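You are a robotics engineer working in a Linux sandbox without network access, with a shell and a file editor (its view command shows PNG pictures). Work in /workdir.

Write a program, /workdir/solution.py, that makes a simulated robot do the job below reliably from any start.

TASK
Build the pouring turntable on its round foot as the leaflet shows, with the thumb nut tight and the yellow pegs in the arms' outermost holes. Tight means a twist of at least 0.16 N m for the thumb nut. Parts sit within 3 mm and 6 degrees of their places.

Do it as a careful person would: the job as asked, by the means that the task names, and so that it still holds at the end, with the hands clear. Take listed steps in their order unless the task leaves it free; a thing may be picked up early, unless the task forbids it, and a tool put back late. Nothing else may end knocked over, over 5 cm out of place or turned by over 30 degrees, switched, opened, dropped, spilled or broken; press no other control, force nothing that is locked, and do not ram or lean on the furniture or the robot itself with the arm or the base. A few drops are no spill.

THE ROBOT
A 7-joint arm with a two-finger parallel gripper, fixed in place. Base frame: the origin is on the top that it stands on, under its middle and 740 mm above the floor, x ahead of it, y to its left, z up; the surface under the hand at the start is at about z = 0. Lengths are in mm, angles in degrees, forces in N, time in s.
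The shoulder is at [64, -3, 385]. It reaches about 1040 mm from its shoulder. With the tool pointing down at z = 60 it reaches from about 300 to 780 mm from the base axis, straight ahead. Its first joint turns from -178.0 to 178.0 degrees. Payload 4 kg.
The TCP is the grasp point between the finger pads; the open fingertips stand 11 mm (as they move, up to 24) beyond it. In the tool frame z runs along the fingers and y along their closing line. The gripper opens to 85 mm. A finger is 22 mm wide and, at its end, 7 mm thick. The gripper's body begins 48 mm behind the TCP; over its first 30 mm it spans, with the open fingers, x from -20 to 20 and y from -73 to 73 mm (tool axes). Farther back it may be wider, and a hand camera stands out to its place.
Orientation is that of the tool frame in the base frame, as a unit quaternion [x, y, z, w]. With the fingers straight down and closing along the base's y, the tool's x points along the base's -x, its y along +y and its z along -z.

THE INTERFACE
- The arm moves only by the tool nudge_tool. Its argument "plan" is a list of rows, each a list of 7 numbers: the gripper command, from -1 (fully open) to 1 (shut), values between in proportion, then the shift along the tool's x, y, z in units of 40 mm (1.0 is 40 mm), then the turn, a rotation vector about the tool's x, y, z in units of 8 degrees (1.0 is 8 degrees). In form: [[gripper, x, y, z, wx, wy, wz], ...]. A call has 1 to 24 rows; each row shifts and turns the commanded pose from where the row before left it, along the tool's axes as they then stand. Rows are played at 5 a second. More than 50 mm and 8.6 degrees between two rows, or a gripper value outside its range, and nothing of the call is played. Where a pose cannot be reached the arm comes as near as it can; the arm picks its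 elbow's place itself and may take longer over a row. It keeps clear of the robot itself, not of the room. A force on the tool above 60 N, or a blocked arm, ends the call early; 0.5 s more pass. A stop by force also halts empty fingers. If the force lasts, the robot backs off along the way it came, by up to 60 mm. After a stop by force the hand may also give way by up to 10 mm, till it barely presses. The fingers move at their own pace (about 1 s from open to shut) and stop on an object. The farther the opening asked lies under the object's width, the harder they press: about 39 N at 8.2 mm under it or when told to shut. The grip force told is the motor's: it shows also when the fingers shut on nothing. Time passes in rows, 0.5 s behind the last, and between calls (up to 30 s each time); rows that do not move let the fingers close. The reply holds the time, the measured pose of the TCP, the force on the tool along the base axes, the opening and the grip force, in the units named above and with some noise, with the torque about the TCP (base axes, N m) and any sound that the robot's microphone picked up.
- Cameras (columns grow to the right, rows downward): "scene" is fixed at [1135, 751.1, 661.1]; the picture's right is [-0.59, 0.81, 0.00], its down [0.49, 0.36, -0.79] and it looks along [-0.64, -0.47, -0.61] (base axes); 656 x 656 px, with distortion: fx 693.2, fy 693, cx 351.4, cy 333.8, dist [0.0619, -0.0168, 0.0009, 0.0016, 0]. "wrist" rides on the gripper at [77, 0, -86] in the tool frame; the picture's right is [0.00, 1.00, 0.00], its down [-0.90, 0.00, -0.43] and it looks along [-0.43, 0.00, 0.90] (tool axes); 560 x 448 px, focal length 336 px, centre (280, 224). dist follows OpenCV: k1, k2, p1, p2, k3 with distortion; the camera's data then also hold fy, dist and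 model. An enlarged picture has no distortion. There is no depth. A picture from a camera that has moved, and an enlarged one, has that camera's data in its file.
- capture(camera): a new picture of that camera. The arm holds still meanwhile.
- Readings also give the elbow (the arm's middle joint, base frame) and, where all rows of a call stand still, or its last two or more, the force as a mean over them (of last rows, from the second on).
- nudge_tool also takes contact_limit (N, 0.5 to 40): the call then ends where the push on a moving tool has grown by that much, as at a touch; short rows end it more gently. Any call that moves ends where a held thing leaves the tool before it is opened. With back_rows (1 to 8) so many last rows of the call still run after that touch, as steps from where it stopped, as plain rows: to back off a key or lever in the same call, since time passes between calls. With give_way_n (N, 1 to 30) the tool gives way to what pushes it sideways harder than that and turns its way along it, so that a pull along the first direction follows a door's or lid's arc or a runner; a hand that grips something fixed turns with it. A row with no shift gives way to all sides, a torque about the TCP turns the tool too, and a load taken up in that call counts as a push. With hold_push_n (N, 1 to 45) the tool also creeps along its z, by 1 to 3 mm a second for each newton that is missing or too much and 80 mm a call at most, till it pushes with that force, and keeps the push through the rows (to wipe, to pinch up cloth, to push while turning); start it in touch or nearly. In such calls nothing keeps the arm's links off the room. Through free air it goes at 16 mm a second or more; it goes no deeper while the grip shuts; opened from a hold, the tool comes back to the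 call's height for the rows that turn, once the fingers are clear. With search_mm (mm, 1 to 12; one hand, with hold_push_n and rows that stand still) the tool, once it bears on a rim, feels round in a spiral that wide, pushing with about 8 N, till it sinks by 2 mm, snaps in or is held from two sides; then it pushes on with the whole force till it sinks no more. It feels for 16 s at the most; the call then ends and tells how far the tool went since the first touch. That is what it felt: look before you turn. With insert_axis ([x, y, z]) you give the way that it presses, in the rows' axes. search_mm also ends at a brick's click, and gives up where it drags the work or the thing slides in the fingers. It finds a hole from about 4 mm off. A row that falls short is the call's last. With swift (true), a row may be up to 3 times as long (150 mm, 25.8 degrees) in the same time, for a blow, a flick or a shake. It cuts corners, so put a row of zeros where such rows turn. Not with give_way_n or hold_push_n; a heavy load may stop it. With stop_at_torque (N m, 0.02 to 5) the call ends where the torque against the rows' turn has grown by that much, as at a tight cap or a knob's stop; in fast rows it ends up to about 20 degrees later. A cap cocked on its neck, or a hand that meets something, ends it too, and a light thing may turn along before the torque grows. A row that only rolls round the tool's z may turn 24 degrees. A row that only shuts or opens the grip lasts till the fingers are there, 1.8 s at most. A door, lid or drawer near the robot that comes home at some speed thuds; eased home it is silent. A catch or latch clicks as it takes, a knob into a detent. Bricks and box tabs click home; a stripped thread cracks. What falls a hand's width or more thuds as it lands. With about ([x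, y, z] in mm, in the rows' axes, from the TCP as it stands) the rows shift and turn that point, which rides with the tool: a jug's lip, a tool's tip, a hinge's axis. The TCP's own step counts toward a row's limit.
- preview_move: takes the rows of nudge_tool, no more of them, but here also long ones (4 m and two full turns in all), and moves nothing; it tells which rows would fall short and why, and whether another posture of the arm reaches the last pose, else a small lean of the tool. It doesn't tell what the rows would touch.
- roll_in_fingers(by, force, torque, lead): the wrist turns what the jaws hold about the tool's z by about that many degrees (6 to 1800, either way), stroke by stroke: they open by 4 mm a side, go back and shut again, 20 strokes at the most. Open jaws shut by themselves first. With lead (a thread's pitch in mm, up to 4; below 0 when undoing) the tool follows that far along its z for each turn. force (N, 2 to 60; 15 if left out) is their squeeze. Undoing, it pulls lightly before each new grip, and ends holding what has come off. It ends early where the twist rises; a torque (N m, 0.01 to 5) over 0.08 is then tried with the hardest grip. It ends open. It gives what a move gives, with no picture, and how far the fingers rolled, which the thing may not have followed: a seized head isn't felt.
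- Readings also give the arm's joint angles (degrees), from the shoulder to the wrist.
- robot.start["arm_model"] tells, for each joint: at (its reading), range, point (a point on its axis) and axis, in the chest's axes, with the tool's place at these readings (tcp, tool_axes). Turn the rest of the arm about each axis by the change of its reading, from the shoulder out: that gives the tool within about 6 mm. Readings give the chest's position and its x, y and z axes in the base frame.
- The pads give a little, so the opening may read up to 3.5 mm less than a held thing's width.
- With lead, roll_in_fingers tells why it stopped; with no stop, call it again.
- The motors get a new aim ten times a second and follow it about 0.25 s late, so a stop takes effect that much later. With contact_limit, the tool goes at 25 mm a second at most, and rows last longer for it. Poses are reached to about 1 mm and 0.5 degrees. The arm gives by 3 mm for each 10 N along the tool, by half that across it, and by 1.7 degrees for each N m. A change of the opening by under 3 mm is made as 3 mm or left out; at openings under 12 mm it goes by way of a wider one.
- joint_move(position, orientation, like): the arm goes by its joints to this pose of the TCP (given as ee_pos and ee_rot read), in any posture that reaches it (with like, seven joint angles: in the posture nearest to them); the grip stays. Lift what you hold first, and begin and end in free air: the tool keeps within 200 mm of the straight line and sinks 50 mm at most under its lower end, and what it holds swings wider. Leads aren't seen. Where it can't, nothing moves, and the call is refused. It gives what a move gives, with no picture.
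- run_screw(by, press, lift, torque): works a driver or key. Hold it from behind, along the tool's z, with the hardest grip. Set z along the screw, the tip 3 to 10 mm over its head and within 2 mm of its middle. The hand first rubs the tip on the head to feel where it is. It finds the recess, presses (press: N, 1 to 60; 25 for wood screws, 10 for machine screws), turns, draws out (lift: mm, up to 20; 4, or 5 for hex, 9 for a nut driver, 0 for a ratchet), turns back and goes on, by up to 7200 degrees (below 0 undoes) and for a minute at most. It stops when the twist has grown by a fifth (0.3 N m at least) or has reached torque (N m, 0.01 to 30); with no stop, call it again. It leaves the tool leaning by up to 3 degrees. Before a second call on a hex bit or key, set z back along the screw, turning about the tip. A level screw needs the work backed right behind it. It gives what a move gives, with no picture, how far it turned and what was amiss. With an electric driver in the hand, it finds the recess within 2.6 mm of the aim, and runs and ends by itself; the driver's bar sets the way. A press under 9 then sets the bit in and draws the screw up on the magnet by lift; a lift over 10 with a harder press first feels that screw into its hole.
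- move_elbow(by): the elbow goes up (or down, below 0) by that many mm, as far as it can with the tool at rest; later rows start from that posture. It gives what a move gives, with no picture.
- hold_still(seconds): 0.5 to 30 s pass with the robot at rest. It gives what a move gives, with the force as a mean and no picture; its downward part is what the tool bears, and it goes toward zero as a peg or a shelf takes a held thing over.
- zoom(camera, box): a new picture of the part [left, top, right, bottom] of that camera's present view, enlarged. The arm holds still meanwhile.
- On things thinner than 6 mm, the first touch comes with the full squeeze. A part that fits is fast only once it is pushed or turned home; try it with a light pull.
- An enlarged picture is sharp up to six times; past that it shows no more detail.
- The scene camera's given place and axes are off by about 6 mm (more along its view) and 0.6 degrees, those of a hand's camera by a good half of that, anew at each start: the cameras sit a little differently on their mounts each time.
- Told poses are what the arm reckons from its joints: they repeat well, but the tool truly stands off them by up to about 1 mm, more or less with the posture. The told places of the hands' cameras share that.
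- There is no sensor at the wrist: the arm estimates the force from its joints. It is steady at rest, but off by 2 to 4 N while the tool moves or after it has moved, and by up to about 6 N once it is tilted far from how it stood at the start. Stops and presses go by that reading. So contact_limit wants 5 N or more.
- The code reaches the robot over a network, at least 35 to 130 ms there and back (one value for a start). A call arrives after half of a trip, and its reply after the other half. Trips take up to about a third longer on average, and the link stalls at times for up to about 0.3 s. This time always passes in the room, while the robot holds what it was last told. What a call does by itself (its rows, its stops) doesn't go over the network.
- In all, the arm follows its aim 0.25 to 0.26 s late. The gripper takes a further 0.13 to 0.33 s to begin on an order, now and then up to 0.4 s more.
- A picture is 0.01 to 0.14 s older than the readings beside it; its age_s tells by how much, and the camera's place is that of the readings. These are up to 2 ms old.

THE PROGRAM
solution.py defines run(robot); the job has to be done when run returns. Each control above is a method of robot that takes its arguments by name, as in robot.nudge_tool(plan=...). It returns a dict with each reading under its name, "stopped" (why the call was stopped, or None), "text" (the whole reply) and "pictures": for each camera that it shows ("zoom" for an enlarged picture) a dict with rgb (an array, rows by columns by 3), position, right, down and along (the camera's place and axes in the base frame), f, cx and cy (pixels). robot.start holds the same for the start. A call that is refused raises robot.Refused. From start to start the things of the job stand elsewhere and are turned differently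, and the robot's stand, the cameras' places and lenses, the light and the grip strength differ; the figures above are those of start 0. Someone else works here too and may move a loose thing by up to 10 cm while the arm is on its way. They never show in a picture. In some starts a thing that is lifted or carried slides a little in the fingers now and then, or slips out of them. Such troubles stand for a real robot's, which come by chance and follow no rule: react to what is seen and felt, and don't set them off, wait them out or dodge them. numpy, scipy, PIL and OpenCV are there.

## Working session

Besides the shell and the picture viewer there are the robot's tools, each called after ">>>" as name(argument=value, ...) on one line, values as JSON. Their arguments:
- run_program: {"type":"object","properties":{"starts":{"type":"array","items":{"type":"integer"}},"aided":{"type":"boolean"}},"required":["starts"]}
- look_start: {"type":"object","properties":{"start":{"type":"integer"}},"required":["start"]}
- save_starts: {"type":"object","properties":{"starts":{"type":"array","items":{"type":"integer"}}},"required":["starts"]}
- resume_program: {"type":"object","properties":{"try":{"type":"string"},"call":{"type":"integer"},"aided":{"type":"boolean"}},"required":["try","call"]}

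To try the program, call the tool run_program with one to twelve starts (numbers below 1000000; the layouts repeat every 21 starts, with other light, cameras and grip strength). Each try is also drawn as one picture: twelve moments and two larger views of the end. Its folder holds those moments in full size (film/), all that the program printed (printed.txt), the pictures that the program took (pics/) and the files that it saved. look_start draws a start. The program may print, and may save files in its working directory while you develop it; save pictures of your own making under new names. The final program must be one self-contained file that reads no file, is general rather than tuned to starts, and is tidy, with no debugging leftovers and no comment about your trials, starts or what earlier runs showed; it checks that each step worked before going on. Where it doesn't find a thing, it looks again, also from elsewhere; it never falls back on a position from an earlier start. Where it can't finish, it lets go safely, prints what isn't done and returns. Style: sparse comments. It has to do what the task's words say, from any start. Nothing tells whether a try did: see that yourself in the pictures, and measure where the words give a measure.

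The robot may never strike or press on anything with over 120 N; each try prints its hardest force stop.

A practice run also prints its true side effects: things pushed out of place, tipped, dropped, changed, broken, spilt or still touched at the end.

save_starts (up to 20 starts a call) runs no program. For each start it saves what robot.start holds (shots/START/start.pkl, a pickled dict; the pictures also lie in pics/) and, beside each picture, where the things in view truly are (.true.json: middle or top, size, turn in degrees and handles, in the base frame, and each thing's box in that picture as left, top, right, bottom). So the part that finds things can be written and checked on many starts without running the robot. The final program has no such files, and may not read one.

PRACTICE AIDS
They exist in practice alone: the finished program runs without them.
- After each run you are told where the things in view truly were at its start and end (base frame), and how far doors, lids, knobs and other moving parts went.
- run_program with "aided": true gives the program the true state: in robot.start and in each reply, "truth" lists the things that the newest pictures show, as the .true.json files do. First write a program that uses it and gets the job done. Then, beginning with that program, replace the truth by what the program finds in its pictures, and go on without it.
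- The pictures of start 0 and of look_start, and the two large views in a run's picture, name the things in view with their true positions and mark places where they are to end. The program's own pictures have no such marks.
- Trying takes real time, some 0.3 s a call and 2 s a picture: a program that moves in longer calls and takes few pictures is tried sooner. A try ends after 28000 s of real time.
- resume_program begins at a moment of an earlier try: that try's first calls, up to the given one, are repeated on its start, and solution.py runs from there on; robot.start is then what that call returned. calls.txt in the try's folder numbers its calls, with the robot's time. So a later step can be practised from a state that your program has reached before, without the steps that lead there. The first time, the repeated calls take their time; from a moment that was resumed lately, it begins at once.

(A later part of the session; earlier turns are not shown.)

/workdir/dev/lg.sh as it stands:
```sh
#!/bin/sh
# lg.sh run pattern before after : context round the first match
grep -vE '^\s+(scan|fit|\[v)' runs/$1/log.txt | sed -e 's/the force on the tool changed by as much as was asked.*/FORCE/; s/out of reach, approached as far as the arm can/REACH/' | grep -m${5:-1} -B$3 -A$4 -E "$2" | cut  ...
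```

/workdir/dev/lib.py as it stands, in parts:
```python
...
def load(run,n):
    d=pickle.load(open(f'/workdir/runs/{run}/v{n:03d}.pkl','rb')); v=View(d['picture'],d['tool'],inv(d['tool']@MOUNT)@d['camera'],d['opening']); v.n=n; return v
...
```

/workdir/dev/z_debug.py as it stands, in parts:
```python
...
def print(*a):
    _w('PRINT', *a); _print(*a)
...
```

View /workdir/start0/pics/000_scene.png

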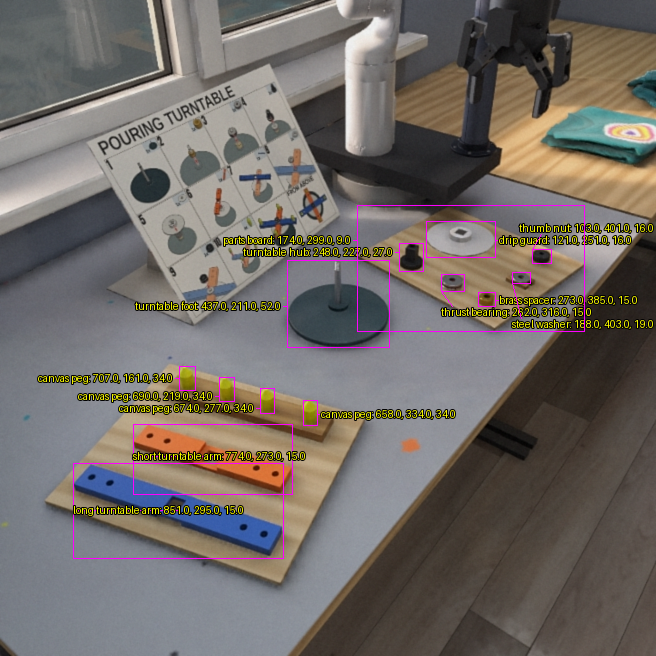

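```bash
cd /workdir; grep -E '^\*|PRINT' runs/026_start15/log.txt | cut -c1-220 | sed -n 18,90p
```

```text
* held hub expected [-2.83  0.    5.35] moved [-0.13  0.22  0.46] [ 0.   -0.   -0.02] 0.98
* down hub 0 left [ 0.01 -0.09 -0.68] short 0
* placed hub [-0.07 -0.18 -0.85] 0.87 [0.79 0.78 0.86 0.95 1.  ]
* ==== install drip guard state_3.pkl t 127.4
* picked drip guard 40.0 [0.42 0.06 1.  ] lean 10.0 bend 9.9 part [106.8 260.1  23. ] room 18.8 held lean 10
* held drip guard expected [-1.62 -0.   14.3 ] moved [0.73 0.18 3.14] [ 0.75 -0.65  3.82] 1.0
* shank [ 0.02  0.32 -0.1 ] -0.17
* down drip guard 0 left [ 0.69  0.54 -0.06] short 0
* placed drip guard [ 0.46 -0.03 -0.35] 0.55 [0.62 0.02 1.  ]
* ==== install short arm state_4.pkl t 156.3
* picked short arm 0.0 [ 0.41 -0.41 -0.  ] lean 9.5 bend 62.1 part [783.6 281.7  21. ] room 10.3 held lean 9
PRINT short arm: the fingers missed the short arm
* fallen short arm v [39, 40] middle [736.  247.7  18.6] tilt 137 toward 8 low -2.6 score 0.15 [0.21 0.35]
* flat [([735.0, 242.0, 21.0], 0.65), ([740.0, 210.0, 21.0], 0.36)]
PRINT short arm: the fingers met something beside the short arm
PRINT short arm: the fingers met something beside the short arm
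* flat [([735.0, 242.0, 21.0], 0.63), ([739.0, 210.0, 21.0], 0.36)]
PRINT short arm: the hand did not get there (stopped in row 3: the force on the tool changed by as much as was asked; the commanded pose now lies on the row's line, as far along as the tool got)
PRINT short arm: the hand did not get there (out of reach)
* flat [([706.0, 236.0, 21.0], 0.62), ([711.0, 204.0, 21.0], 0.32)]
PRINT short arm: the hand did not get there (stopped in row 3: the force on the tool changed by as much as was asked; the commanded pose now lies on the row's line, as far along as the tool got)
PRINT short arm: the hand did not get there (stopped in row 3: the force on the tool changed by as much as was asked; the commanded pose now lies on the row's line, as far along as the tool got)
* flat [([706.0, 236.0, 21.0], 0.62), ([710.0, 204.0, 21.0], 0.32)]
PRINT short arm: the fingers met something beside the short arm
PRINT short arm: the hand did not get there (stopped in row 3: the force on the tool changed by as much as was asked; the commanded pose now lies on the row's line, as far along as the tool got)
PRINT short arm: the hand did not get there (out of reach)
* flat [([704.0, 236.0, 21.0], 0.6), ([709.0, 204.0, 21.0], 0.32)]
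PRINT short arm: the hand did not get there (stopped in row 3: the force on the tool changed by as much as was asked; the commanded pose now lies on the row's line, as far along as the tool got)
* flat [([705.0, 235.0, 21.0], 0.63), ([710.0, 203.0, 21.0], 0.31)]
PRINT short arm: the hand did not get there (stopped in row 3: the force on the tool changed by as much as was asked; the commanded pose now lies on the row's line, as far along as the tool got)
PRINT short arm: the hand did not get there (out of reach)
* flat [([705.0, 236.0, 21.0], 0.63), ([710.0, 204.0, 21.0], 0.34)]
PRINT short arm: the hand did not get there (stopped in row 3: the force on the tool changed by as much as was asked; the commanded pose now lies on the row's line, as far along as the tool got)
PRINT short arm: the hand did not get there (stopped in row 3: the force on the tool changed by as much as was asked; the commanded pose now lies on the row's line, as far along as the tool got)
* flat [([705.0, 236.0, 21.0], 0.63), ([710.0, 205.0, 21.0], 0.33)]
PRINT short arm: the fingers met something beside the short arm
PRINT short arm: the fingers met something beside the short arm
PRINT short arm: the hand did not get there (stopped in row 3: the force on the tool changed by as much as was asked; the commanded pose now lies on the row's line, as far along as the tool got)
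* flat [([705.0, 236.0, 21.0], 0.63), ([710.0, 205.0, 21.0], 0.34)]
PRINT short arm: the hand did not get there (stopped in row 3: the force on the tool changed by as much as was asked; the commanded pose now lies on the row's line, as far along as the tool got)
PRINT short arm: the fingers met something beside the short arm
PRINT short arm: the hand did not get there (stopped in row 3: the force on the tool changed by as much as was asked; the commanded pose now lies on the row's line, as far along as the tool got)
* flat [([705.0, 236.0, 21.0], 0.63), ([710.0, 205.0, 21.0], 0.32)]
PRINT short arm: the hand did not get there (stopped in row 3: the force on the tool changed by as much as was asked; the commanded pose now lies on the row's line, as far along as the tool got)
PRINT short arm: the hand did not get there (out of reach)
* flat [([703.0, 236.0, 21.0], 0.59), ([708.0, 205.0, 21.0], 0.32)]
PRINT short arm: the hand did not get there (stopped in row 3: the force on the tool changed by as much as was asked; the commanded pose now lies on the row's line, as far along as the tool got)
```

```bash
cd /workdir; grep -E '^\*|PRINT' runs/026_start17/log.txt | cut -c1-250 | grep -A60 -m1 'DROP'
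```

```text
* DROP steel washer 0 row 2 of 6 from [260. 350. 175.] axis [435. 223.] truth [([256.0, 345.0, 11.0], -35.0, 180)] next v 56 t 264.1
* ==== install steel washer state_6.pkl t 264.1
* flat [([256.0, 346.0, 20.0], 0.97)]
* picked steel washer 29.6 [ 0.35  0.99 -3.88] lean 0.0 bend 13.4 part [257.1 345.7  12. ] room 18.8 held lean 0
* RESULT steel washer 0 True t 282.5
* held steel washer expected [-1.09 -0.   20.74] moved [-1.68 -0.05  0.27] [-0.  0. -0.] 0.82
* DROP steel washer 1 row 5 of 9 from [342. 277. 175.] axis [435. 223.] truth [([288.0, 328.0, 11.0], 16.0, 180)] next v 61 t 292.5
* ==== install steel washer state_6.pkl t 292.5
* flat [([287.0, 329.0, 20.0], 0.95), ([342.0, 338.0, 90.0], 0.4)]
* picked steel washer 28.4 [ 0.62  0.75 -0.78] lean 0.0 bend 13.1 part [288.1 327.1  11.8] room 7.0 held lean 0
* RESULT steel washer 1 True t 310.8
* held steel washer expected [-1.01  0.   20.97] moved [-0.05 -0.07  0.15] [-0.  0. -0.] 0.83
* DROP steel washer 2 row 0 of 4 from [207. 402. 175.] axis [435. 223.] truth [([232.0, 391.0, 11.0], 152.0, 0)] next v 66 t 320.2
* ==== install steel washer state_6.pkl t 320.2
* flat [([231.0, 391.0, 20.0], 0.95)]
* picked steel washer 30.0 [-0.49  1.57 -0.74] lean 0.0 bend 17.4 part [231.4 390.2  11.7] room 57.1 held lean 0
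* RESULT steel washer 2 True t 338.9
* held steel washer expected [-1.25 -0.   21.08] moved [ 0.26 -0.07 -0.24] [-0.  0. -0.] 1.0
* DROP steel washer 3 row 4 of 8 from [314. 301. 175.] axis [435. 223.] truth [] next v 71 t 348.6
* ==== install steel washer state_6.pkl t 348.6
* flat [([331.0, 275.0, 20.0], 0.73), ([346.0, 270.0, 20.0], 0.41), ([313.0, 298.0, 90.0], 0.4)]
* any [([331.0, 275.0, 18.0], 0.73), ([470.0, 374.0, 13.0], 0.47), ([387.0, 211.0, 74.0], 0.45), ([334.0, 272.0, 13.0], 0.44), ([474.0, 261.0, 74.0], 0.44), ([479.0, 270.0, 97.0], 0.42)]
PRINT steel washer: the fingers met something beside the steel washer
* picked steel washer 0.0 [-1.91  0.97  2.8 ] lean 44.0 bend -2.9 part [335.2 268.4   6.2] room 6.4 held lean 44
PRINT steel washer: the fingers missed the steel washer
PRINT steel washer: the hand did not get there (stopped in row 3: the force on the tool changed by as much as was asked; the commanded pose now lies on the row's line, as far along as the tool got)
* flat [([333.0, 276.0, 20.0], 0.71), ([313.0, 299.0, 90.0], 0.36)]
* any [([333.0, 276.0, 18.0], np.float64(0.56)), ([470.0, 374.0, 13.0], np.float64(0.44)), ([387.0, 211.0, 74.0], np.float64(0.43)), ([415.0, 257.0, 97.0], np.float64(0.42)), ([471.0, 262.0, 74.0], np.float64(0.42)), ([479.0, 270.0, 97.0], np.float64
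PRINT steel washer: the fingers met something beside the steel washer
PRINT steel washer: the hand did not get there (stopped in row 3: the force on the tool changed by as much as was asked; the commanded pose now lies on the row's line, as far along as the tool got)
PRINT steel washer: the fingers met something beside the steel washer
* flat [([333.0, 275.0, 20.0], 0.7), ([385.0, 292.0, 90.0], 0.39), ([314.0, 298.0, 90.0], 0.36), ([372.0, 285.0, 67.0], 0.35)]
* any [([387.0, 211.0, 74.0], np.float64(0.5)), ([470.0, 374.0, 13.0], np.float64(0.46)), ([474.0, 262.0, 74.0], np.float64(0.44)), ([479.0, 270.0, 97.0], np.float64(0.42)), ([333.0, 275.0, 18.0], np.float64(0.4)), ([415.0, 257.0, 97.0], np.float64(0
* fallen steel washer v [90, 91] middle [378.2 210.9  66.4] tilt 16 toward 38 low 61.1 score 0.28 [0.46 0.23]
* fallen steel washer v [93, 94] middle [461.8 377.9  -9.5] tilt 46 toward -94 low -20.9 score 0.38 [0.3  0.47]
* fallen steel washer v [96, 97] middle [476.6 248.4  70. ] tilt 24 toward 50 low 62.9 score 0.24 [0.35 0.37]
* flat [([340.0, 277.0, 20.0], 0.93), ([351.0, 317.0, 90.0], 0.38), ([443.0, 165.0, 20.0], 0.37)]
PRINT steel washer: the fingers met something beside the steel washer
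PRINT steel washer: the hand did not get there (out of reach)
PRINT steel washer: the hand did not get there (stopped in row 13: the force on the tool changed by as much as was asked; the commanded pose now lies on the row's line, as far along as the tool got)
* flat [([346.0, 271.0, 20.0], 0.45)]
* any [([462.0, 382.0, 13.0], np.float64(0.47)), ([387.0, 216.0, 74.0], np.float64(0.43)), ([460.0, 243.0, 13.0], np.float64(0.38)), ([379.0, 224.0, 97.0], np.float64(0.37)), ([417.0, 263.0, 97.0], np.float64(0.35)), ([414.0, 273.0, 74.0], np.float64
* fallen steel washer v [109, 110] middle [463.5 377.4  -9.7] tilt 42 toward -86 low -20.6 score 0.35 [0.27 0.44]
* fallen steel washer v [112, 113] middle [386.8 195.1  74.1] tilt 43 toward -116 low 63.0 score 0.26 [0.35 0.33]
* fallen steel washer v [115, 116] middle [447.4 245.1  27.9] tilt 36 toward -92 low 18.1 score 0.12 [0.33 0.2 ]
* flat [([341.0, 276.0, 20.0], 0.87)]
PRINT steel washer: the hand did not get there (stopped in row 11: the force on the tool changed by as much as was asked; the commanded pose now lies on the row's line, as far along as the tool got)
PRINT steel washer: the hand did not get there (stopped in row 11: the force on the tool changed by as much as was asked; the commanded pose now lies on the row's line, as far along as the tool got)
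PRINT steel washer: the hand did not get there (out of reach)
* flat [([346.0, 271.0, 20.0], 0.38)]
* any [([481.0, 378.0, 13.0], np.float64(0.45)), ([386.0, 213.0, 74.0], np.float64(0.41)), ([414.0, 264.0, 74.0], np.float64(0.36)), ([387.0, 296.0, 97.0], np.float64(0.35)), ([451.0, 255.0, 13.0], np.float64(0.34)), ([364.0, 173.0, 13.0], np.float64
* fallen steel washer v [126, 127] middle [470.3 377.5 -11.9] tilt 52 toward -87 low -24.3 score 0.31 [0.28 0.38]
* fallen steel washer v [129, 130] middle [380.2 208.3  68.7] tilt 21 toward 26 low 62.1 score 0.37 [0.4  0.36]
* fallen steel washer v [132, 133] middle [428.7 273.5  68.3] tilt 44 toward -1 low 57.1 score 0.23 [0.29 0.45]
* flat [([341.0, 278.0, 20.0], 0.93), ([350.0, 314.0, 90.0], 0.39), ([451.0, 251.0, 20.0], 0.35)]
PRINT steel washer: the hand did not get there (stopped in row 2: the force on the tool changed by as much as was asked; the commanded pose now lies on the row's line, as far along as the tool got)
PRINT steel washer: the steel washer is not where it was seen
PRINT steel washer: the hand did not get there (stopped in row 13: the force on the tool changed by as much as was asked; the commanded pose now lies on the row's line, as far along as the tool got)
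* flat [([334.0, 275.0, 20.0], 0.59)]
* any [([388.0, 212.0, 74.0], np.float64(0.46)), ([457.0, 378.0, 13.0], np.float64(0.45)), ([420.0, 280.0, 97.0], np.float64(0.39)), ([415.0, 260.0, 97.0], np.float64(0.38)), ([380.0, 221.0, 97.0], np.float64(0.36)), ([473.0, 266.0, 74.0], np.float64
* fallen steel washer v [145, 146] middle [386.8 218.1  60.4] tilt 45 toward 102 low 49.0 score 0.26 [0.26 0.41]
```

```bash
cd /workdir; for d in runs/0{0,1}*_start* runs/020_start*; do if [ -f $d/log.txt ]; then n=$(grep -c 'PRINT' $d/log.txt); echo "$d: $(grep 'PRINT' $d/log.txt | cut -c7-60 | sort | uniq -c | tr '\n' ';' | tr -s ' ' | cut -c1-260)"; fi; done
```

```text
runs/006_start0:  1 Not done: the spindle is not where it was;
runs/006_start4:  1 Not done: the spindle is not where it was;
runs/007_start0:  1 Not done: the thrust bearing is not in place; 6 thrust bearing: the thrust bearing did not go down;
runs/007_start4:  1 Not done: the thrust bearing is not in place; 6 thrust bearing: the thrust bearing did not go down;
runs/008_start0: 
runs/009_start0: 
runs/010_start0: 
runs/011_start0: 
runs/012_start0:  1 Not done: the short arm is not in place; 5 short arm: the hand did not get there (out of reach); 1 short arm: the hand did not get there (stopped in row ;
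runs/012_start15:  1 Not done: the steel washer is not in place; 1 drip guard: the hand did not get there (stopped in row; 5 steel washer: the fingers missed the steel washer; 1 steel washer: the hand did not get there (stopped in r; 1 thrust bearing: the fingers missed the thr
runs/012_start4:  1 drip guard: the fingers missed the drip guard;
runs/012_start9:  1 peg: the hand did not get there (out of reach);
runs/013_start0:  1 The turntable is built.;
runs/013_start1:  1 Not done, still to be fitted: peg, peg; 1 peg: the hand did not get there (stopped in row 4: the; 14 peg: the peg was not found;
runs/013_start15:  1 The turntable is built.; 1 hub: the hand did not get there (stopped in row 7: the; 1 thrust bearing: the thrust bearing has moved;
runs/013_start2:  1 Not done, still to be fitted: long arm, steel washer, ; 1 long arm: the fingers missed the long arm; 12 long arm: the long arm was not found;
runs/013_start3:  1 Not done, still to be fitted: long arm, steel washer, ; 1 long arm: the fingers missed the long arm; 12 long arm: the long arm was not found;
runs/013_start5:  1 Not done, still to be fitted: steel washer, thumb nut,; 1 steel washer: the hand did not get there (stopped in r; 13 steel washer: the steel washer was not found;
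runs/013_start6:  1 Not done, still to be fitted: peg; 15 peg: the hand did not get there (stopped in row 3: the; 1 peg: the peg has moved; 2 short arm: the hand did not get there (stopped in row ; 1 short arm: the short arm has moved;
runs/013_start7:  1 The turntable is built.; 1 steel washer: the hand did not get there (stopped in r;
runs/014_start1:  1 The turntable is built.;
runs/014_start2:  1 The turntable is built.; 3 long arm: the long arm did not go down;
runs/015_start2:  1 left [];
runs/016_start3:  1 Not done, still to be fitted: thumb nut, peg, peg, peg;
runs/016_start5:  1 The turntable is built.; 1 brass spacer: the brass spacer is not where it was see; 1 brass spacer: the fingers missed the brass spacer; 1 long arm: the hand did not get there (stopped in row 6;
runs/016_start6:  1 The turntable is built.;
runs/016_start8:  1 The turntable is built.; 1 thrust bearing: the thrust bearing did not go down;
runs/017_start8:  1 left [];
runs/018_start3:  1 left [];
runs/019_start10:  1 The turntable is built.;
runs/019_start11:  1 The turntable is built.; 1 thrust bearing: the hand did not get there (stopped in;
runs/019_start12:  1 The turntable is built.;
runs/019_start13:  1 The turntable is built.; 1 brass spacer: the spindle is not where it was;
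runs/019_start14:  1 The turntable is built.;
runs/019_start16:  1 The turntable is built.; 1 hub: the hub is not where it was seen; 1 long arm: the hand did not get there (stopped in row 4;
runs/020_start17:  1 The turntable is built.;
runs/020_start18:  1 The turntable is built.;
runs/020_start19:  1 Not done, still to be fitted: brass spacer, thrust bea; 3 brass spacer: the brass spacer was not found; 1 brass spacer: the hand did not get there (stopped in r;
runs/020_start21:  1 The turntable is built.; 1 long arm: the long arm did not go down;
runs/020_start22:  1 The turntable is built.; 1 short arm: the fingers met something beside the short ;
runs/020_start23:  1 The turntable is built.;
runs/020_start24:  1 The turntable is built.; 1 short arm: the fingers missed the short arm;
runs/020_start25:  1 The turntable is built.;
runs/020_start26:  1 The turntable is built.; 1 thrust bearing: the hand did not get there (stopped in;
runs/020_start27:  1 The turntable is built.; 1 brass spacer: the brass spacer is not where it was see;
runs/020_start28:  1 The turntable is built.;
runs/020_start29:  1 The turntable is built.; 1 thrust bearing: the thrust bearing is not where it was;
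```

```bash
cd /workdir; ls runs/026_start15 | head -30; ls runs/026_start15/film; ls shots | head -30; cat shots/15/pics/*scene*.true.json 2>/dev/null | head -c 2500
```

```text
calls.txt
f039.pkl
film
film.png
log.txt
o003.jpg
o004.jpg
o005.jpg
o006.jpg
o007.jpg
o008.jpg
o009.jpg
o010.jpg
o011.jpg
o012.jpg
o013.jpg
o014.jpg
o015.jpg
o016.jpg
o017.jpg
o018.jpg
o019.jpg
o020.jpg
o023.jpg
o024.jpg
o025.jpg
o026.jpg
o027.jpg
o028.jpg
o029.jpg
00_0s.png
01_40s.png
02_62s.png
03_96s.png
04_140s.png
05_183s.png
06_261s.png
07_334s.png
08_461s.png
09_650s.png
10_727s.png
11_849s.png
0
1
10
11
12
13
14
15
16
17
18
19
2
3
4
5
6
7
8
9
{"time_s": 0.0, "things": [{"name": "turntable foot", "centre": [466.0, 225.0, 52.0], "size": [160.0, 160.0, 104.0], "yaw": 173.0, "tilt": 0, "foot_top_z": [0.0, 104.0], "box": [326, 306, 420, 383]}, {"name": "brass spacer", "centre": [257.0, 396.0, 15.0], "size": [24.0, 23.0, 12.0], "yaw": 172.0, "tilt": 0, "foot_top_z": [9.0, 21.0], "box": [294, 466, 311, 485]}, {"name": "thrust bearing", "centre": [247.0, 327.0, 15.0], "size": [36.0, 34.0, 11.0], "yaw": 172.0, "tilt": 0, "foot_top_z": [9.0, 20.0], "box": [338, 457, 362, 482]}, {"name": "turntable hub", "centre": [235.0, 238.0, 27.0], "size": [40.0, 38.0, 37.0], "yaw": -168.0, "tilt": 0, "foot_top_z": [9.0, 46.0], "box": [396, 445, 424, 476]}, {"name": "drip guard", "centre": [107.0, 260.0, 16.0], "size": [124.0, 124.0, 14.0], "yaw": -178.0, "tilt": 0, "foot_top_z": [9.0, 23.0], "box": [379, 506, 471, 600]}, {"name": "short turntable arm", "centre": [783.0, 282.0, 15.0], "size": [201.0, 32.0, 12.0], "yaw": -80.0, "tilt": 0, "foot_top_z": [9.0, 21.0], "box": [248, 202, 348, 247]}, {"name": "long turntable arm", "centre": [862.0, 296.0, 15.0], "size": [252.0, 32.0, 12.0], "yaw": -80.0, "tilt": 0,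 "foot_top_z": [9.0, 21.0], "box": [221, 175, 342, 225]}, {"name": "steel washer", "centre": [171.0, 413.0, 19.0], "size": [30.0, 29.0, 3.0], "yaw": 172.0, "tilt": 0, "foot_top_z": [17.0, 20.0], "box": [293, 522, 315, 545]}, {"name": "canvas peg", "centre": [674.0, 354.0, 34.0], "size": [18.0, 18.0, 44.0], "yaw": -170.0, "tilt": 0, "foot_top_z": [12.0, 56.0], "box": [268, 253, 279, 271]}, {"name": "canvas peg", "centre": [684.0, 295.0, 34.0], "size": [18.0, 18.0, 44.0], "yaw": -170.0, "tilt": 0, "foot_top_z": [12.0, 56.0], "box": [298, 243, 308, 260]}, {"name": "canvas peg", "centre": [695.0, 236.0, 34.0], "size": [18.0, 18.0, 44.0], "yaw": -170.0, "tilt": 0, "foot_top_z": [12.0, 56.0], "box": [327, 234, 337, 250]}, {"name": "canvas peg", "centre": [706.0, 177.0, 34.0], "size": [18.0, 18.0, 44.0], "yaw": -170.0, "tilt": 0, "foot_top_z": [12.0, 56.0], "box": [356, 223, 366, 241]}, {"name": "thumb nut", "centre": [87.0, 409.0, 16.0], "size": [30.0, 29.0, 14.0], "yaw": 172.0, "tilt": 0, "foot_top_z": [9.0, 23.0], "box": [310, 581, 333, 609]}, {"name": "turntable leaflet", "centre": [493.0, -71.0, 133.0], "size": [420.0, 193.0, 265.0], "yaw": -165.0, "tilt": 0, "foot_top_z": [0.0, 265.0], "box": [416, 108, 706, 408]}, {"name": "parts board", "centre": [773.0, 280.0, 12.0], "size": [260.0, 300.0, 23.0], "yaw": -170.0, "
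```

```bash
cd /workdir; for s in 12 13 16; do echo "== $s"; grep -E '^\*|PRINT' runs/026_start$s/log.txt | sed -e 's/the force on the tool changed by as much as was asked.*/FORCE/; s/np.float64//g' | grep -A400 -m1 'DROP' | grep -vE '^\* (held|shank|down|placed|any|====)' | cut -c1-170 | uniq -c | tail -22; done
```

```text
== 12
      1 * RESULT steel washer 0 True t 269.8
      1 * DROP steel washer 1 row 8 of 9 from [426. 241. 142.] axis [436. 264.] truth [([427.0, 239.0, 88.0], -175.0, 0)] next v 54 t 281.6
      1 * flat [([425.0, 240.0, 90.0], 0.84), ([417.0, 228.0, 67.0], 0.78), ([440.0, 228.0, 67.0], 0.77), ([398.0, 205.0, 20.0], 0.6)]
      1 * picked steel washer 29.2 [ 0.35  0.39 -1.14] lean 0.0 bend 29.2 part [426.4 239.4  89.3] room 5.3 held lean 0
      1 * RESULT steel washer 1 True t 312.4
      1 * picked thumb nut 29.5 [ 0.18 -0.02  0.43] lean 0.0 bend 13.8 part [ 73.2 401.1  23. ] room 138.7 held lean 0
      1 * DROP thumb nut 0 row 7 of 11 from [355. 272. 175.] axis [436. 264.] truth [([362.0, 272.0, 94.0], 147.0, 0)] next v 65 t 336.9
      1 * flat [([362.0, 272.0, 101.0], 0.91), ([312.0, 240.0, 23.0], 0.49), ([374.0, 262.0, 78.0], 0.44), ([396.0, 236.0, 23.0], 0.43)]
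      1 * fallen thumb nut v [68, 69] middle [361.7 271.4  94.2] tilt 1 toward 95 low 87.1 score 0.74 [0.71 0.77]
      1 * picked thumb nut 28.8 [-0.87 -0.39  0.13] lean 0.0 bend 25.4 part [361.5 271.6 100.9] room 7.0 held lean 0
      1 * RESULT thumb nut 0 True t 368.1
      1 * DROP thumb nut 1 row 5 of 9 from [284. 304. 176.] axis [436. 264.] truth [([295.0, 330.0, 7.0], -101.0, 180)] next v 72 t 380.7
      1 * flat [([293.0, 332.0, 23.0], 0.88), ([354.0, 343.0, 101.0], 0.46)]
      1 * fallen thumb nut v [75, 76] middle [294.9 330.2   7.1] tilt 179 toward -123 low -0.1 score 0.77 [0.76 0.78]
      1 PRINT thumb nut: the hand did not get there (out of reach)
      1 * fallen thumb nut v [78, 79] middle [294.9 330.    7.1] tilt 179 toward -138 low -0.1 score 0.77 [0.76 0.78]
      1 * picked thumb nut 29.5 [ 0.33 -0.48 -0.18] lean 55.0 bend 28.2 part [294.9 329.9   0.1] room 37.0 held lean 125
      1 * set down thumb nut [ 0.11 -0.43  0.93] [235.3 385.4  24.5] tilt 90 lean 35
      1 * fallen thumb nut v [81, 82] middle [239.4 379.7  23. ] tilt 91 toward 0 low 8.3 score 0.69 [0.75 0.62]
      1 * picked thumb nut 30.1 [-0.55  0.   -0.22] lean 55.0 bend 81.6 part [246.4 379.7  22.9] room 4.5 held lean 36
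     18 PRINT thumb nut: the hand did not get there (out of reach)
      1 * RESULT thumb nut 1 False t 573.4
== 13
      1 * fallen short arm v [96, 97] middle [609.9 248.2  18.2] tilt 73 toward -3 low -2.6 score 0.2 [0.39 0.4 ]
      1 * flat [([619.0, 302.0, 21.0], 0.28), ([614.0, 256.0, 21.0], 0.21), ([628.0, 224.0, 21.0], 0.12)]
      1 * fallen short arm v [102, 103] middle [618.  273.7   7.5] tilt 26 toward -4 low -5.0 score 0.12 [0.36 0.38]
      1 * fallen short arm v [105, 106] middle [610.9 251.8  29.8] tilt 88 toward -5 low 13.3 score 0.31 [0.43 0.26]
      1 * flat [([612.0, 255.0, 21.0], 0.45), ([610.0, 209.0, 21.0], 0.29)]
      1 * fallen short arm v [111, 112] middle [614.1 230.3  17.4] tilt 104 toward -4 low -0.1 score 0.11 [0.21 0.28]
      1 * flat [([612.0, 256.0, 21.0], 0.6), ([609.0, 210.0, 21.0], 0.32), ([626.0, 289.0, 21.0], 0.15), ([628.0, 253.0, 21.0], 0.14)]
      1 * fallen short arm v [117, 118] middle [615.1 253.   20.4] tilt 107 toward -4 low -3.8 score 0.31 [0.3  0.32]
      1 PRINT short arm: the short arm was not found
      1 * flat [([630.0, 253.0, 21.0], 0.18)]
      1 * fallen short arm v [124, 125] middle [624.3 250.2  25.8] tilt 90 toward 174 low 5.0 score 0.3 [0.39 0.31]
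      1 * flat [([619.0, 300.0, 21.0], 0.28), ([614.0, 256.0, 21.0], 0.22), ([628.0, 225.0, 21.0], 0.12)]
      1 * fallen short arm v [130, 131] middle [621.9 263.5  23. ] tilt 7 toward 146 low 9.9 score 0.1 [0.29 0.33]
      1 * fallen short arm v [133, 134] middle [611.2 249.8  33.9] tilt 92 toward -5 low 14.6 score 0.26 [0.3  0.31]
      1 * fallen short arm v [136, 137] middle [623.2 248.4  27.5] tilt 86 toward 174 low 7.9 score 0.2 [0.19 0.37]
      1 * flat [([613.0, 255.0, 21.0], 0.46), ([610.0, 209.0, 21.0], 0.29)]
      1 * fallen short arm v [142, 143] middle [613.5 230.8  14.9] tilt 98 toward -5 low -3.8 score 0.14 [0.34 0.27]
      1 * flat [([611.0, 255.0, 21.0], 0.57), ([609.0, 208.0, 21.0], 0.31), ([625.0, 288.0, 21.0], 0.15), ([631.0, 259.0, 21.0], 0.13)]
      1 * fallen short arm v [148, 149] middle [616.6 255.1  16.9] tilt 90 toward 175 low 0.6 score 0.66 [0.75 0.64]
      1 * picked short arm 11.9 [-0.28 -0.2   0.04] lean 0.0 bend 44.4 part [610.6 255.6  16.9] room 11.4 held lean 90
     18 PRINT short arm: the hand did not get there (out of reach)
      1 * RESULT short arm 1 False t 1135.1
== 16
      1 * DROP brass spacer 0 row 6 of 8 from [434. 181. 175.] axis [447. 201.] truth [([580.0, 101.0, 6.0], 90.0, 180)] next v 10 t 45.3
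      1 * flat [([579.0, 108.0, 21.0], 0.68), ([748.0, 274.0, 21.0], 0.64), ([207.0, 208.0, 21.0], 0.51)]
      1 * picked brass spacer 22.8 [-0.28  0.27  0.52] lean 11.0 bend 47.8 part [580.1 101.6  12. ] room 3.3 held lean 11
      1 * RESULT brass spacer 0 True t 80.2
      1 * DROP brass spacer 1 row 4 of 8 from [383. 243. 175.] axis [447. 201.] truth [([400.0, 459.0, 11.0], -45.0, 90)] next v 15 t 92.4
      1 * flat [([657.0, 282.0, 21.0], 0.6), ([676.0, 154.0, 21.0], 0.58), ([207.0, 208.0, 21.0], 0.5), ([394.0, 464.0, 21.0], 0.43)]
      1 * fallen brass spacer v [18, 19] middle [401.  459.4  10.9] tilt 90 toward 44 low -0.9 score 0.83 [0.95 0.7 ]
      1 PRINT brass spacer: the hand did not get there (out of reach)
      1 * fallen brass spacer v [21, 22] middle [400.7 459.6  10.4] tilt 90 toward -136 low -1.3 score 0.81 [0.92 0.7 ]
      1 * picked brass spacer 23.2 [-0.09  0.3  -0.21] lean 22.0 bend 76.0 part [396.4 455.4  10.4] room 139.4 held lean 105
      1 * set down brass spacer [0.37 0.22 8.57] [247.4 376.9  31.9] tilt 15 lean 60
      1 * picked brass spacer 23.2 [0.03 0.43 0.16] lean 0.0 bend 16.6 part [243.8 377.7  20.9] room 96.1 held lean 0
      1 * RESULT brass spacer 1 True t 201.4
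      1 * DROP brass spacer 2 row 0 of 4 from [272. 349. 175.] axis [447. 201.] truth [([350.0, 395.0, 11.0], 79.0, 90)] next v 26 t 210.4
      1 * flat [([749.0, 274.0, 21.0], 0.59), ([668.0, 218.0, 21.0], 0.58), ([206.0, 209.0, 21.0], 0.51), ([349.0, 393.0, 21.0], 0.47)]
      1 * fallen brass spacer v [29, 30] middle [350.1 395.6  10.5] tilt 89 toward 170 low -1.3 score 0.88 [0.82 0.94]
      1 * picked brass spacer 24.0 [0.27 0.69 0.63] lean 55.0 bend 18.3 part [344.2 396.7  10.6] room 110.3 held lean 34
     20 PRINT brass spacer: the hand did not get there (out of reach)
      1 * RESULT brass spacer 2 False t 351.3
```

```bash
cd /workdir; sh dev/lg.sh 026_start12 'lean 55.0 bend 81.6' 8 10; echo; sh dev/lg.sh 026_start16 'lean 55.0 bend 18.3' 6 14; echo; sh dev/lg.sh 026_start13 'picked short arm 11.9' 3 10
```

```text
* fallen thumb nut v [81, 82] middle [239.4 379.7  23. ] tilt 91 toward 0 low 8.3 score 0.69 [0.75 0.62]
  >> t 473.7 [350.4, 367.8, 175.2] yaw 124 F [0.2, -1.1, -1.6] w 40.3 j [22, 44, -6, 105, 129, -48, -42] 
  >> t 476.7 [354.3, 378.9, 175.1] yaw 180 F [1.9, -2.1, -0.7] w 40.3 j [31, 71, -8, 50, 157, -103, -33] 
  >> t 484.4 [280.8, 380.5, 51.0] yaw -180 F [0.9, -1.4, -0.6] w 40.3 j [35, 78, -5, 63, 154, -85, -26] 
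  >> t 485.5 [280.3, 380.3, 51.1] yaw -180 F [0.4, -1.4, -1.9] w 40.3 j [35, 78, -5, 63, 154, -85, -26] 
  >> t 487.0 [261.2, 379.3, 38.1] yaw 180 F [0.4, -3.3, 0.1] w 40.3 j [37, 78, -5, 67, 153, -81, -25] 
  >> t 488.2 [255.1, 379.6, 33.1] yaw 180 F [3.1, -2.9, 0.8] w 40.3 j [37, 78, -5, 67, 153, -80, -24] 
  >> t 489.7 [255.3, 379.7, 33.2] yaw 180 F [2.4, -2.7, 0.6] w 30.1 j [37, 78, -5, 67, 153, -80, -24] 
* picked thumb nut 30.1 [-0.55  0.   -0.22] lean 55.0 bend 81.6 part [246.4 379.7  22.9] room 4.5 held lean 36
  >> t 492.9 [353.4, 378.6, 102.0] yaw 180 F [2.1, -2.0, -1.1] w 30.1 j [33, 78, -4, 47, 155, -100, -29] 
  >> t 495.0 [352.9, 379.9, 175.1] yaw 180 F [0.8, -2.1, -0.1] w 30.1 j [32, 71, -5, 50, 155, -104, -32] 
  >> t 497.2 [260.4, 260.8, 260.1] yaw 180 F [-1.2, 0.1, -1.7] w 30.1 j [64, 14, 14, 121, 175, -44, -47] 
  >> t 498.3 [256.9, 276.3, 250.2] yaw 178 F [0.8, 1.5, 0.4] w 30.1 j [77, 16, 24, 122, 175, -40, -53] !! ["REACH: row 1 (row 1: the arm would meet the robot's body; short by 4.0 mm and 1.0 degrees)"]
PRINT thumb nut: the hand did not get there (out of reach)
  >> t 499.1 [256.8, 276.2, 249.7] yaw 178 F [0.2, 0.1, 0.6] w 30.1 j [77, 16, 24, 122, 175, -40, -53] 
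  >> t 500.6 [256.9, 276.2, 249.7] yaw 178 F [0.1, 0.1, 0.6] w 30.1 j [77, 16, 24, 122, 175, -40, -53] 
  >> t 501.4 [251.7, 268.6, 259.7] yaw 178 F [0.3, -1.0, -0.3] w 30.1 j [73, 15, 23, 120, 171, -45, -47] 
  >> t 502.4 [249.4, 279.2, 251.7] yaw 176 F [-0.2, 0.9, 0.5] w 30.1 j [77, 16, 23, 121, 174, -42, -54] !! ["REACH: row 1 (row 1: the arm would meet the robot's body; short by 8.0 mm and 2.0 degrees)"]
PRINT thumb nut: the hand did not get there (out of reach)

  >> t 250.6 [237.2, 416.5, 175.1] yaw -11 F [2.3, -0.3, 1.5] w 33.5 j [109, 53, 15, 102, 48, 57, -146] 
  >> t 258.8 [310.2, 402.6, 39.4] yaw -11 F [0.5, 0.7, 0.9] w 33.5 j [103, 72, 20, 100, 56, 40, -158] 
  >> t 259.9 [309.3, 403.5, 39.0] yaw -10 F [3.1, -1.3, -0.3] w 33.5 j [104, 72, 20, 100, 56, 41, -158] 
  >> t 261.4 [328.2, 399.8, 26.4] yaw -11 F [2.2, -0.6, 1.9] w 33.5 j [102, 74, 22, 100, 57, 38, -159] 
  >> t 262.6 [333.7, 399.0, 22.4] yaw -11 F [2.8, 1.0, 2.2] w 33.5 j [102, 74, 22, 100, 58, 37, -160] 
  >> t 264.2 [334.1, 399.3, 22.8] yaw -11 F [2.0, -0.1, 4.1] w 24.0 j [102, 74, 22, 100, 58, 37, -159] 
* picked brass spacer 24.0 [0.27 0.69 0.63] lean 55.0 bend 18.3 part [344.2 396.7  10.6] room 110.3 held lean 34
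  >> t 267.3 [237.0, 417.3, 90.5] yaw -11 F [5.7, -2.1, 0.3] w 24.0 j [108, 64, 15, 99, 49, 51, -153] 
  >> t 273.0 [235.8, 393.8, 174.9] yaw 100 F [1.5, -0.5, -0.1] w 24.0 j [82, 35, 23, 108, 159, -40, -126] 
  >> t 275.9 [234.4, 382.8, 175.1] yaw 155 F [2.5, -0.5, 1.3] w 24.0 j [112, 46, 43, 107, 175, -42, -98] !! ["REACH: row 11 (row 11: the arm would meet the robot's body; short by 1.0 mm and 3.0 degrees)"]
PRINT brass spacer: the hand did not get there (out of reach)
  >> t 276.7 [234.6, 382.7, 174.8] yaw 155 F [1.3, -0.9, 0.7] w 24.0 j [112, 46, 43, 107, 175, -42, -98] 
  >> t 277.8 [234.6, 382.7, 174.9] yaw 155 F [1.3, -0.9, 0.7] w 24.0 j [112, 46, 43, 107, 175, -42, -98] 
  >> t 278.8 [221.4, 355.1, 204.1] yaw 155 F [3.6, 0.0, -0.4] w 24.0 j [111, 37, 47, 113, 167, -42, -86] !! ["REACH: row 2 (row 2: the arm would meet the robot's body; short by 21.0 mm and 5.0 degrees)"]
  >> t 280.0 [226.1, 365.3, 192.3] yaw 160 F [3.2, -1.2, 1.1] w 24.0 j [114, 40, 46, 113, 174, -38, -90] !! ["REACH: row 2 (row 2: the arm would meet the robot's body; short by 4.0 mm and 2.0 degrees)"]
PRINT brass spacer: the hand did not get there (out of reach)
  >> t 280.8 [226.5, 365.0, 192.0] yaw 160 F [1.6, -2.0, 0.3] w 24.0 j [114, 40, 46, 113, 173, -38, -90] 
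  >> t 282.0 [226.5, 365.0, 192.0] yaw 160 F [1.6, -2.1, 0.3] w 24.0 j [114, 40, 46, 113, 173, -38, -90] 
  >> t 282.8 [223.1, 358.4, 198.3] yaw 160 F [3.3, -1.3, -0.1] w 24.0 j [113, 38, 45, 114, 173, -38, -89] !! ["REACH: row 1 (row 1: the arm would meet the robot's body; short by 15.0 mm and 4.0 degrees)"]
  >> t 283.8 [223.2, 358.5, 198.1] yaw 161 F [3.4, -0.7, -1.2] w 24.0 j [113, 37, 45, 115, 173, -37, -88] !! ["REACH: row 1 (row 1: the arm would meet the robot's body; short by 1.0 mm and 7.0 degrees)"]
PRINT brass spacer: the hand did not get there (out of reach)

  >> t 1096.3 [614.2, 223.1, 45.4] yaw 86 F [-0.3, 1.1, 3.1] w 22.4 j [26, 63, 9, 72, -12, 45, 71] 
  >> t 1097.5 [613.8, 223.0, 37.4] yaw 86 F [1.0, 0.4, 3.2] w 22.4 j [26, 63, 9, 72, -12, 45, 71] 
  >> t 1099.0 [613.8, 223.0, 37.5] yaw 86 F [0.9, 0.4, 3.0] w 11.9 j [26, 63, 9, 72, -12, 45, 71] 
* picked short arm 11.9 [-0.28 -0.2   0.04] lean 0.0 bend 44.4 part [610.6 255.6  16.9] room 11.4 held lean 90
  >> t 1100.4 [613.7, 222.9, 67.2] yaw 86 F [0.4, 1.0, -0.2] w 11.9 j [26, 60, 9, 72, -11, 47, 71] 
  >> t 1103.8 [498.1, 242.3, 198.0] yaw 121 F [1.4, 1.0, 2.1] w 11.9 j [30, 72, 3, 31, -1, 117, 93] !! ['REACH: row 14 (row 14: joint 6 at its end (1 is at the shoulder); short by 10.0 mm and 5.0 degrees)']
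PRINT short arm: the hand did not get there (out of reach)
  >> t 1104.8 [498.2, 242.2, 197.6] yaw 121 F [1.0, 1.1, 2.2] w 11.9 j [30, 72, 3, 31, -1, 117, 93] 
  >> t 1105.8 [496.8, 241.9, 198.3] yaw 122 F [1.1, 1.9, 2.4] w 11.9 j [30, 73, 3, 31, -1, 117, 93] !! ['REACH: row 1 (row 1: joint 6 at its end (1 is at the shoulder); short by 10.0 mm and 5.0 degrees)']
PRINT short arm: the hand did not get there (out of reach)
  >> t 1106.6 [496.8, 241.6, 197.8] yaw 122 F [1.1, 1.2, 1.7] w 11.9 j [30, 73, 3, 31, -1, 117, 93] 
  >> t 1107.8 [493.5, 241.8, 197.5] yaw 122 F [1.0, 1.3, 1.5] w 11.9 j [30, 73, 3, 32, -1, 117, 93] !! ['REACH: row 1 (row 1: joint 6 at its end (1 is at the shoulder); short by 10.0 mm and 5.0 degrees)']
PRINT short arm: the hand did not get there (out of reach)
  >> t 1108.6 [494.1, 241.8, 197.8] yaw 122 F [0.9, 0.8, 2.0] w 11.9 j [30, 72, 3, 32, -1, 117, 93] 
```

```bash
cd /workdir; python3 - <<'E'
import pickle
d=pickle.load(open('shots/0/start.pkl','rb'))
import numpy as np
np.set_printoptions(suppress=True,precision=2)
for k,v in d['arm_model'].items(): print(k, v)
print([k for k in d])
E
head -30 runs/026_start15/calls.txt; grep -n . runs/026_start15/calls.txt | wc -l; cat dev/x2.py dev/resume.txt
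```

```text
at [55.4, 20.01, -6.86, 97.18, 2.62, 62.92, 116.97]
range [[-175.0, 175.0], [-126.0, 126.0], [-175.0, 175.0], [2.0, 145.0], [-175.0, 175.0], [-117.0, 117.0], [-175.0, 175.0]]
point [[60.0, 0.0, -128.3], [64.4, -3.1, 0.0], [110.6, 52.6, 197.7], [145.8, 114.9, 395.6], [224.3, 283.4, 301.2], [267.0, 367.6, 253.0], [266.8, 367.8, 85.6]]
axis [[0.0, 0.0, 1.0], [-0.8232, 0.5678, 0.0], [-0.1943, -0.2817, -0.9396], [-0.881, 0.4713, 0.0409], [-0.4037, -0.794, 0.4545], [-0.8914, 0.4533, 0.0002], [-0.0002, -0.0008, 1.0]]
slides [False, False, False, False, False, False, False]
tcp [266.9, 367.9, -56.5]
tool_axes [[-1.0, -0.0002, -0.0002], [-0.0002, 1.0, 0.0008], [0.0002, 0.0008, -1.0]]
['stopped', 'text', 't', 'ee_pos', 'ee_rot', 'ft_force', 'torque', 'gripper_width', 'gripper_force', 'joint angles', 'elbow', 'chest position', 'chest axes', 'pictures', 'arm_model']
1 3.5 s nudge_tool
2 3.6 s capture
3 6.6 s nudge_tool
4 6.6 s capture
5 10.2 s nudge_tool
6 10.3 s zoom
7 13.5 s nudge_tool
8 13.6 s zoom
9 17.2 s nudge_tool
10 17.2 s zoom
11 20.9 s nudge_tool
12 20.9 s zoom
13 25.3 s nudge_tool
14 25.3 s zoom
15 27.0 s nudge_tool
16 27.0 s zoom
17 28.1 s nudge_tool
18 29.5 s nudge_tool
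19 30.6 s nudge_tool
20 32.0 s nudge_tool
21 33.3 s nudge_tool
22 36.7 s nudge_tool
23 36.7 s zoom
24 36.9 s zoom
25 38.3 s nudge_tool
26 39.8 s nudge_tool
27 44.2 s nudge_tool
28 45.4 s nudge_tool
29 47.3 s nudge_tool
30 47.5 s zoom
447
hand.aim = hand.pose; hand.command = 1.0
C = np.array([410.0, 261.06, 0])
T0 = shifted(hand.pose, [-1.01, 0.15, -6.75 + 2])
def at(dx, dy, z, yaw=0): return pose(C) @ upright([0,0,0], yaw) @ pose(-C) @ shifted(T0, [dx, dy, z])
def st(): return f"{(hand.pose - T0)[:3,3].round(1)} F{np.array(hand.reply['ft_force'])}"
for k, (dx, dy, yaw) in enumerate(((0,0,0), (0.6,0,0), (-0.6,0,0), (0,.6,0), (0,-.6,0), (0,0,1.2), (0,0,-1.2), (.7,.7,.7), (-.7,-.7,.7), (.7,-.7,-.7), (-.7,.7,-.7), (1.2,0,0))):
    if k:
        hand.feel(raised(hand.aim, 5), at(dx, dy, 16, yaw), step=3, settle=3); hand.trim()
        hand.feel(at(dx, dy, -2, yaw), step=4, settle=1, contact_limit=6)
    out = [f'{dx} {dy} {yaw}:', st()]
    for r in range(3):
        z = hand.pose[2,3] - T0[2,3]
        if z < 1.5: break
        hand.play([at(dx, dy, z - 2.5, yaw)] * 3); out += ['push', st()]
        ps = [shifted(at(dx, dy, z - 2.5, yaw + 1.5 * np.sin(i * 1.3)), heading(45 * i) * min(0.4 + 0.06 * i, 1.3)) for i in range(22)]
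        hand.play(ps + [at(dx, dy, z - 2.5, yaw)] * 2); out += ['wiggle', st()]
        hand.feel(at(dx, dy, -2, yaw), step=4, settle=1, contact_limit=6); out += ['down', st()]
    _print(*out)
todo.clear()
/workdir/runs/016_start3/state_7.pkl /workdir/dev/x4.py
```

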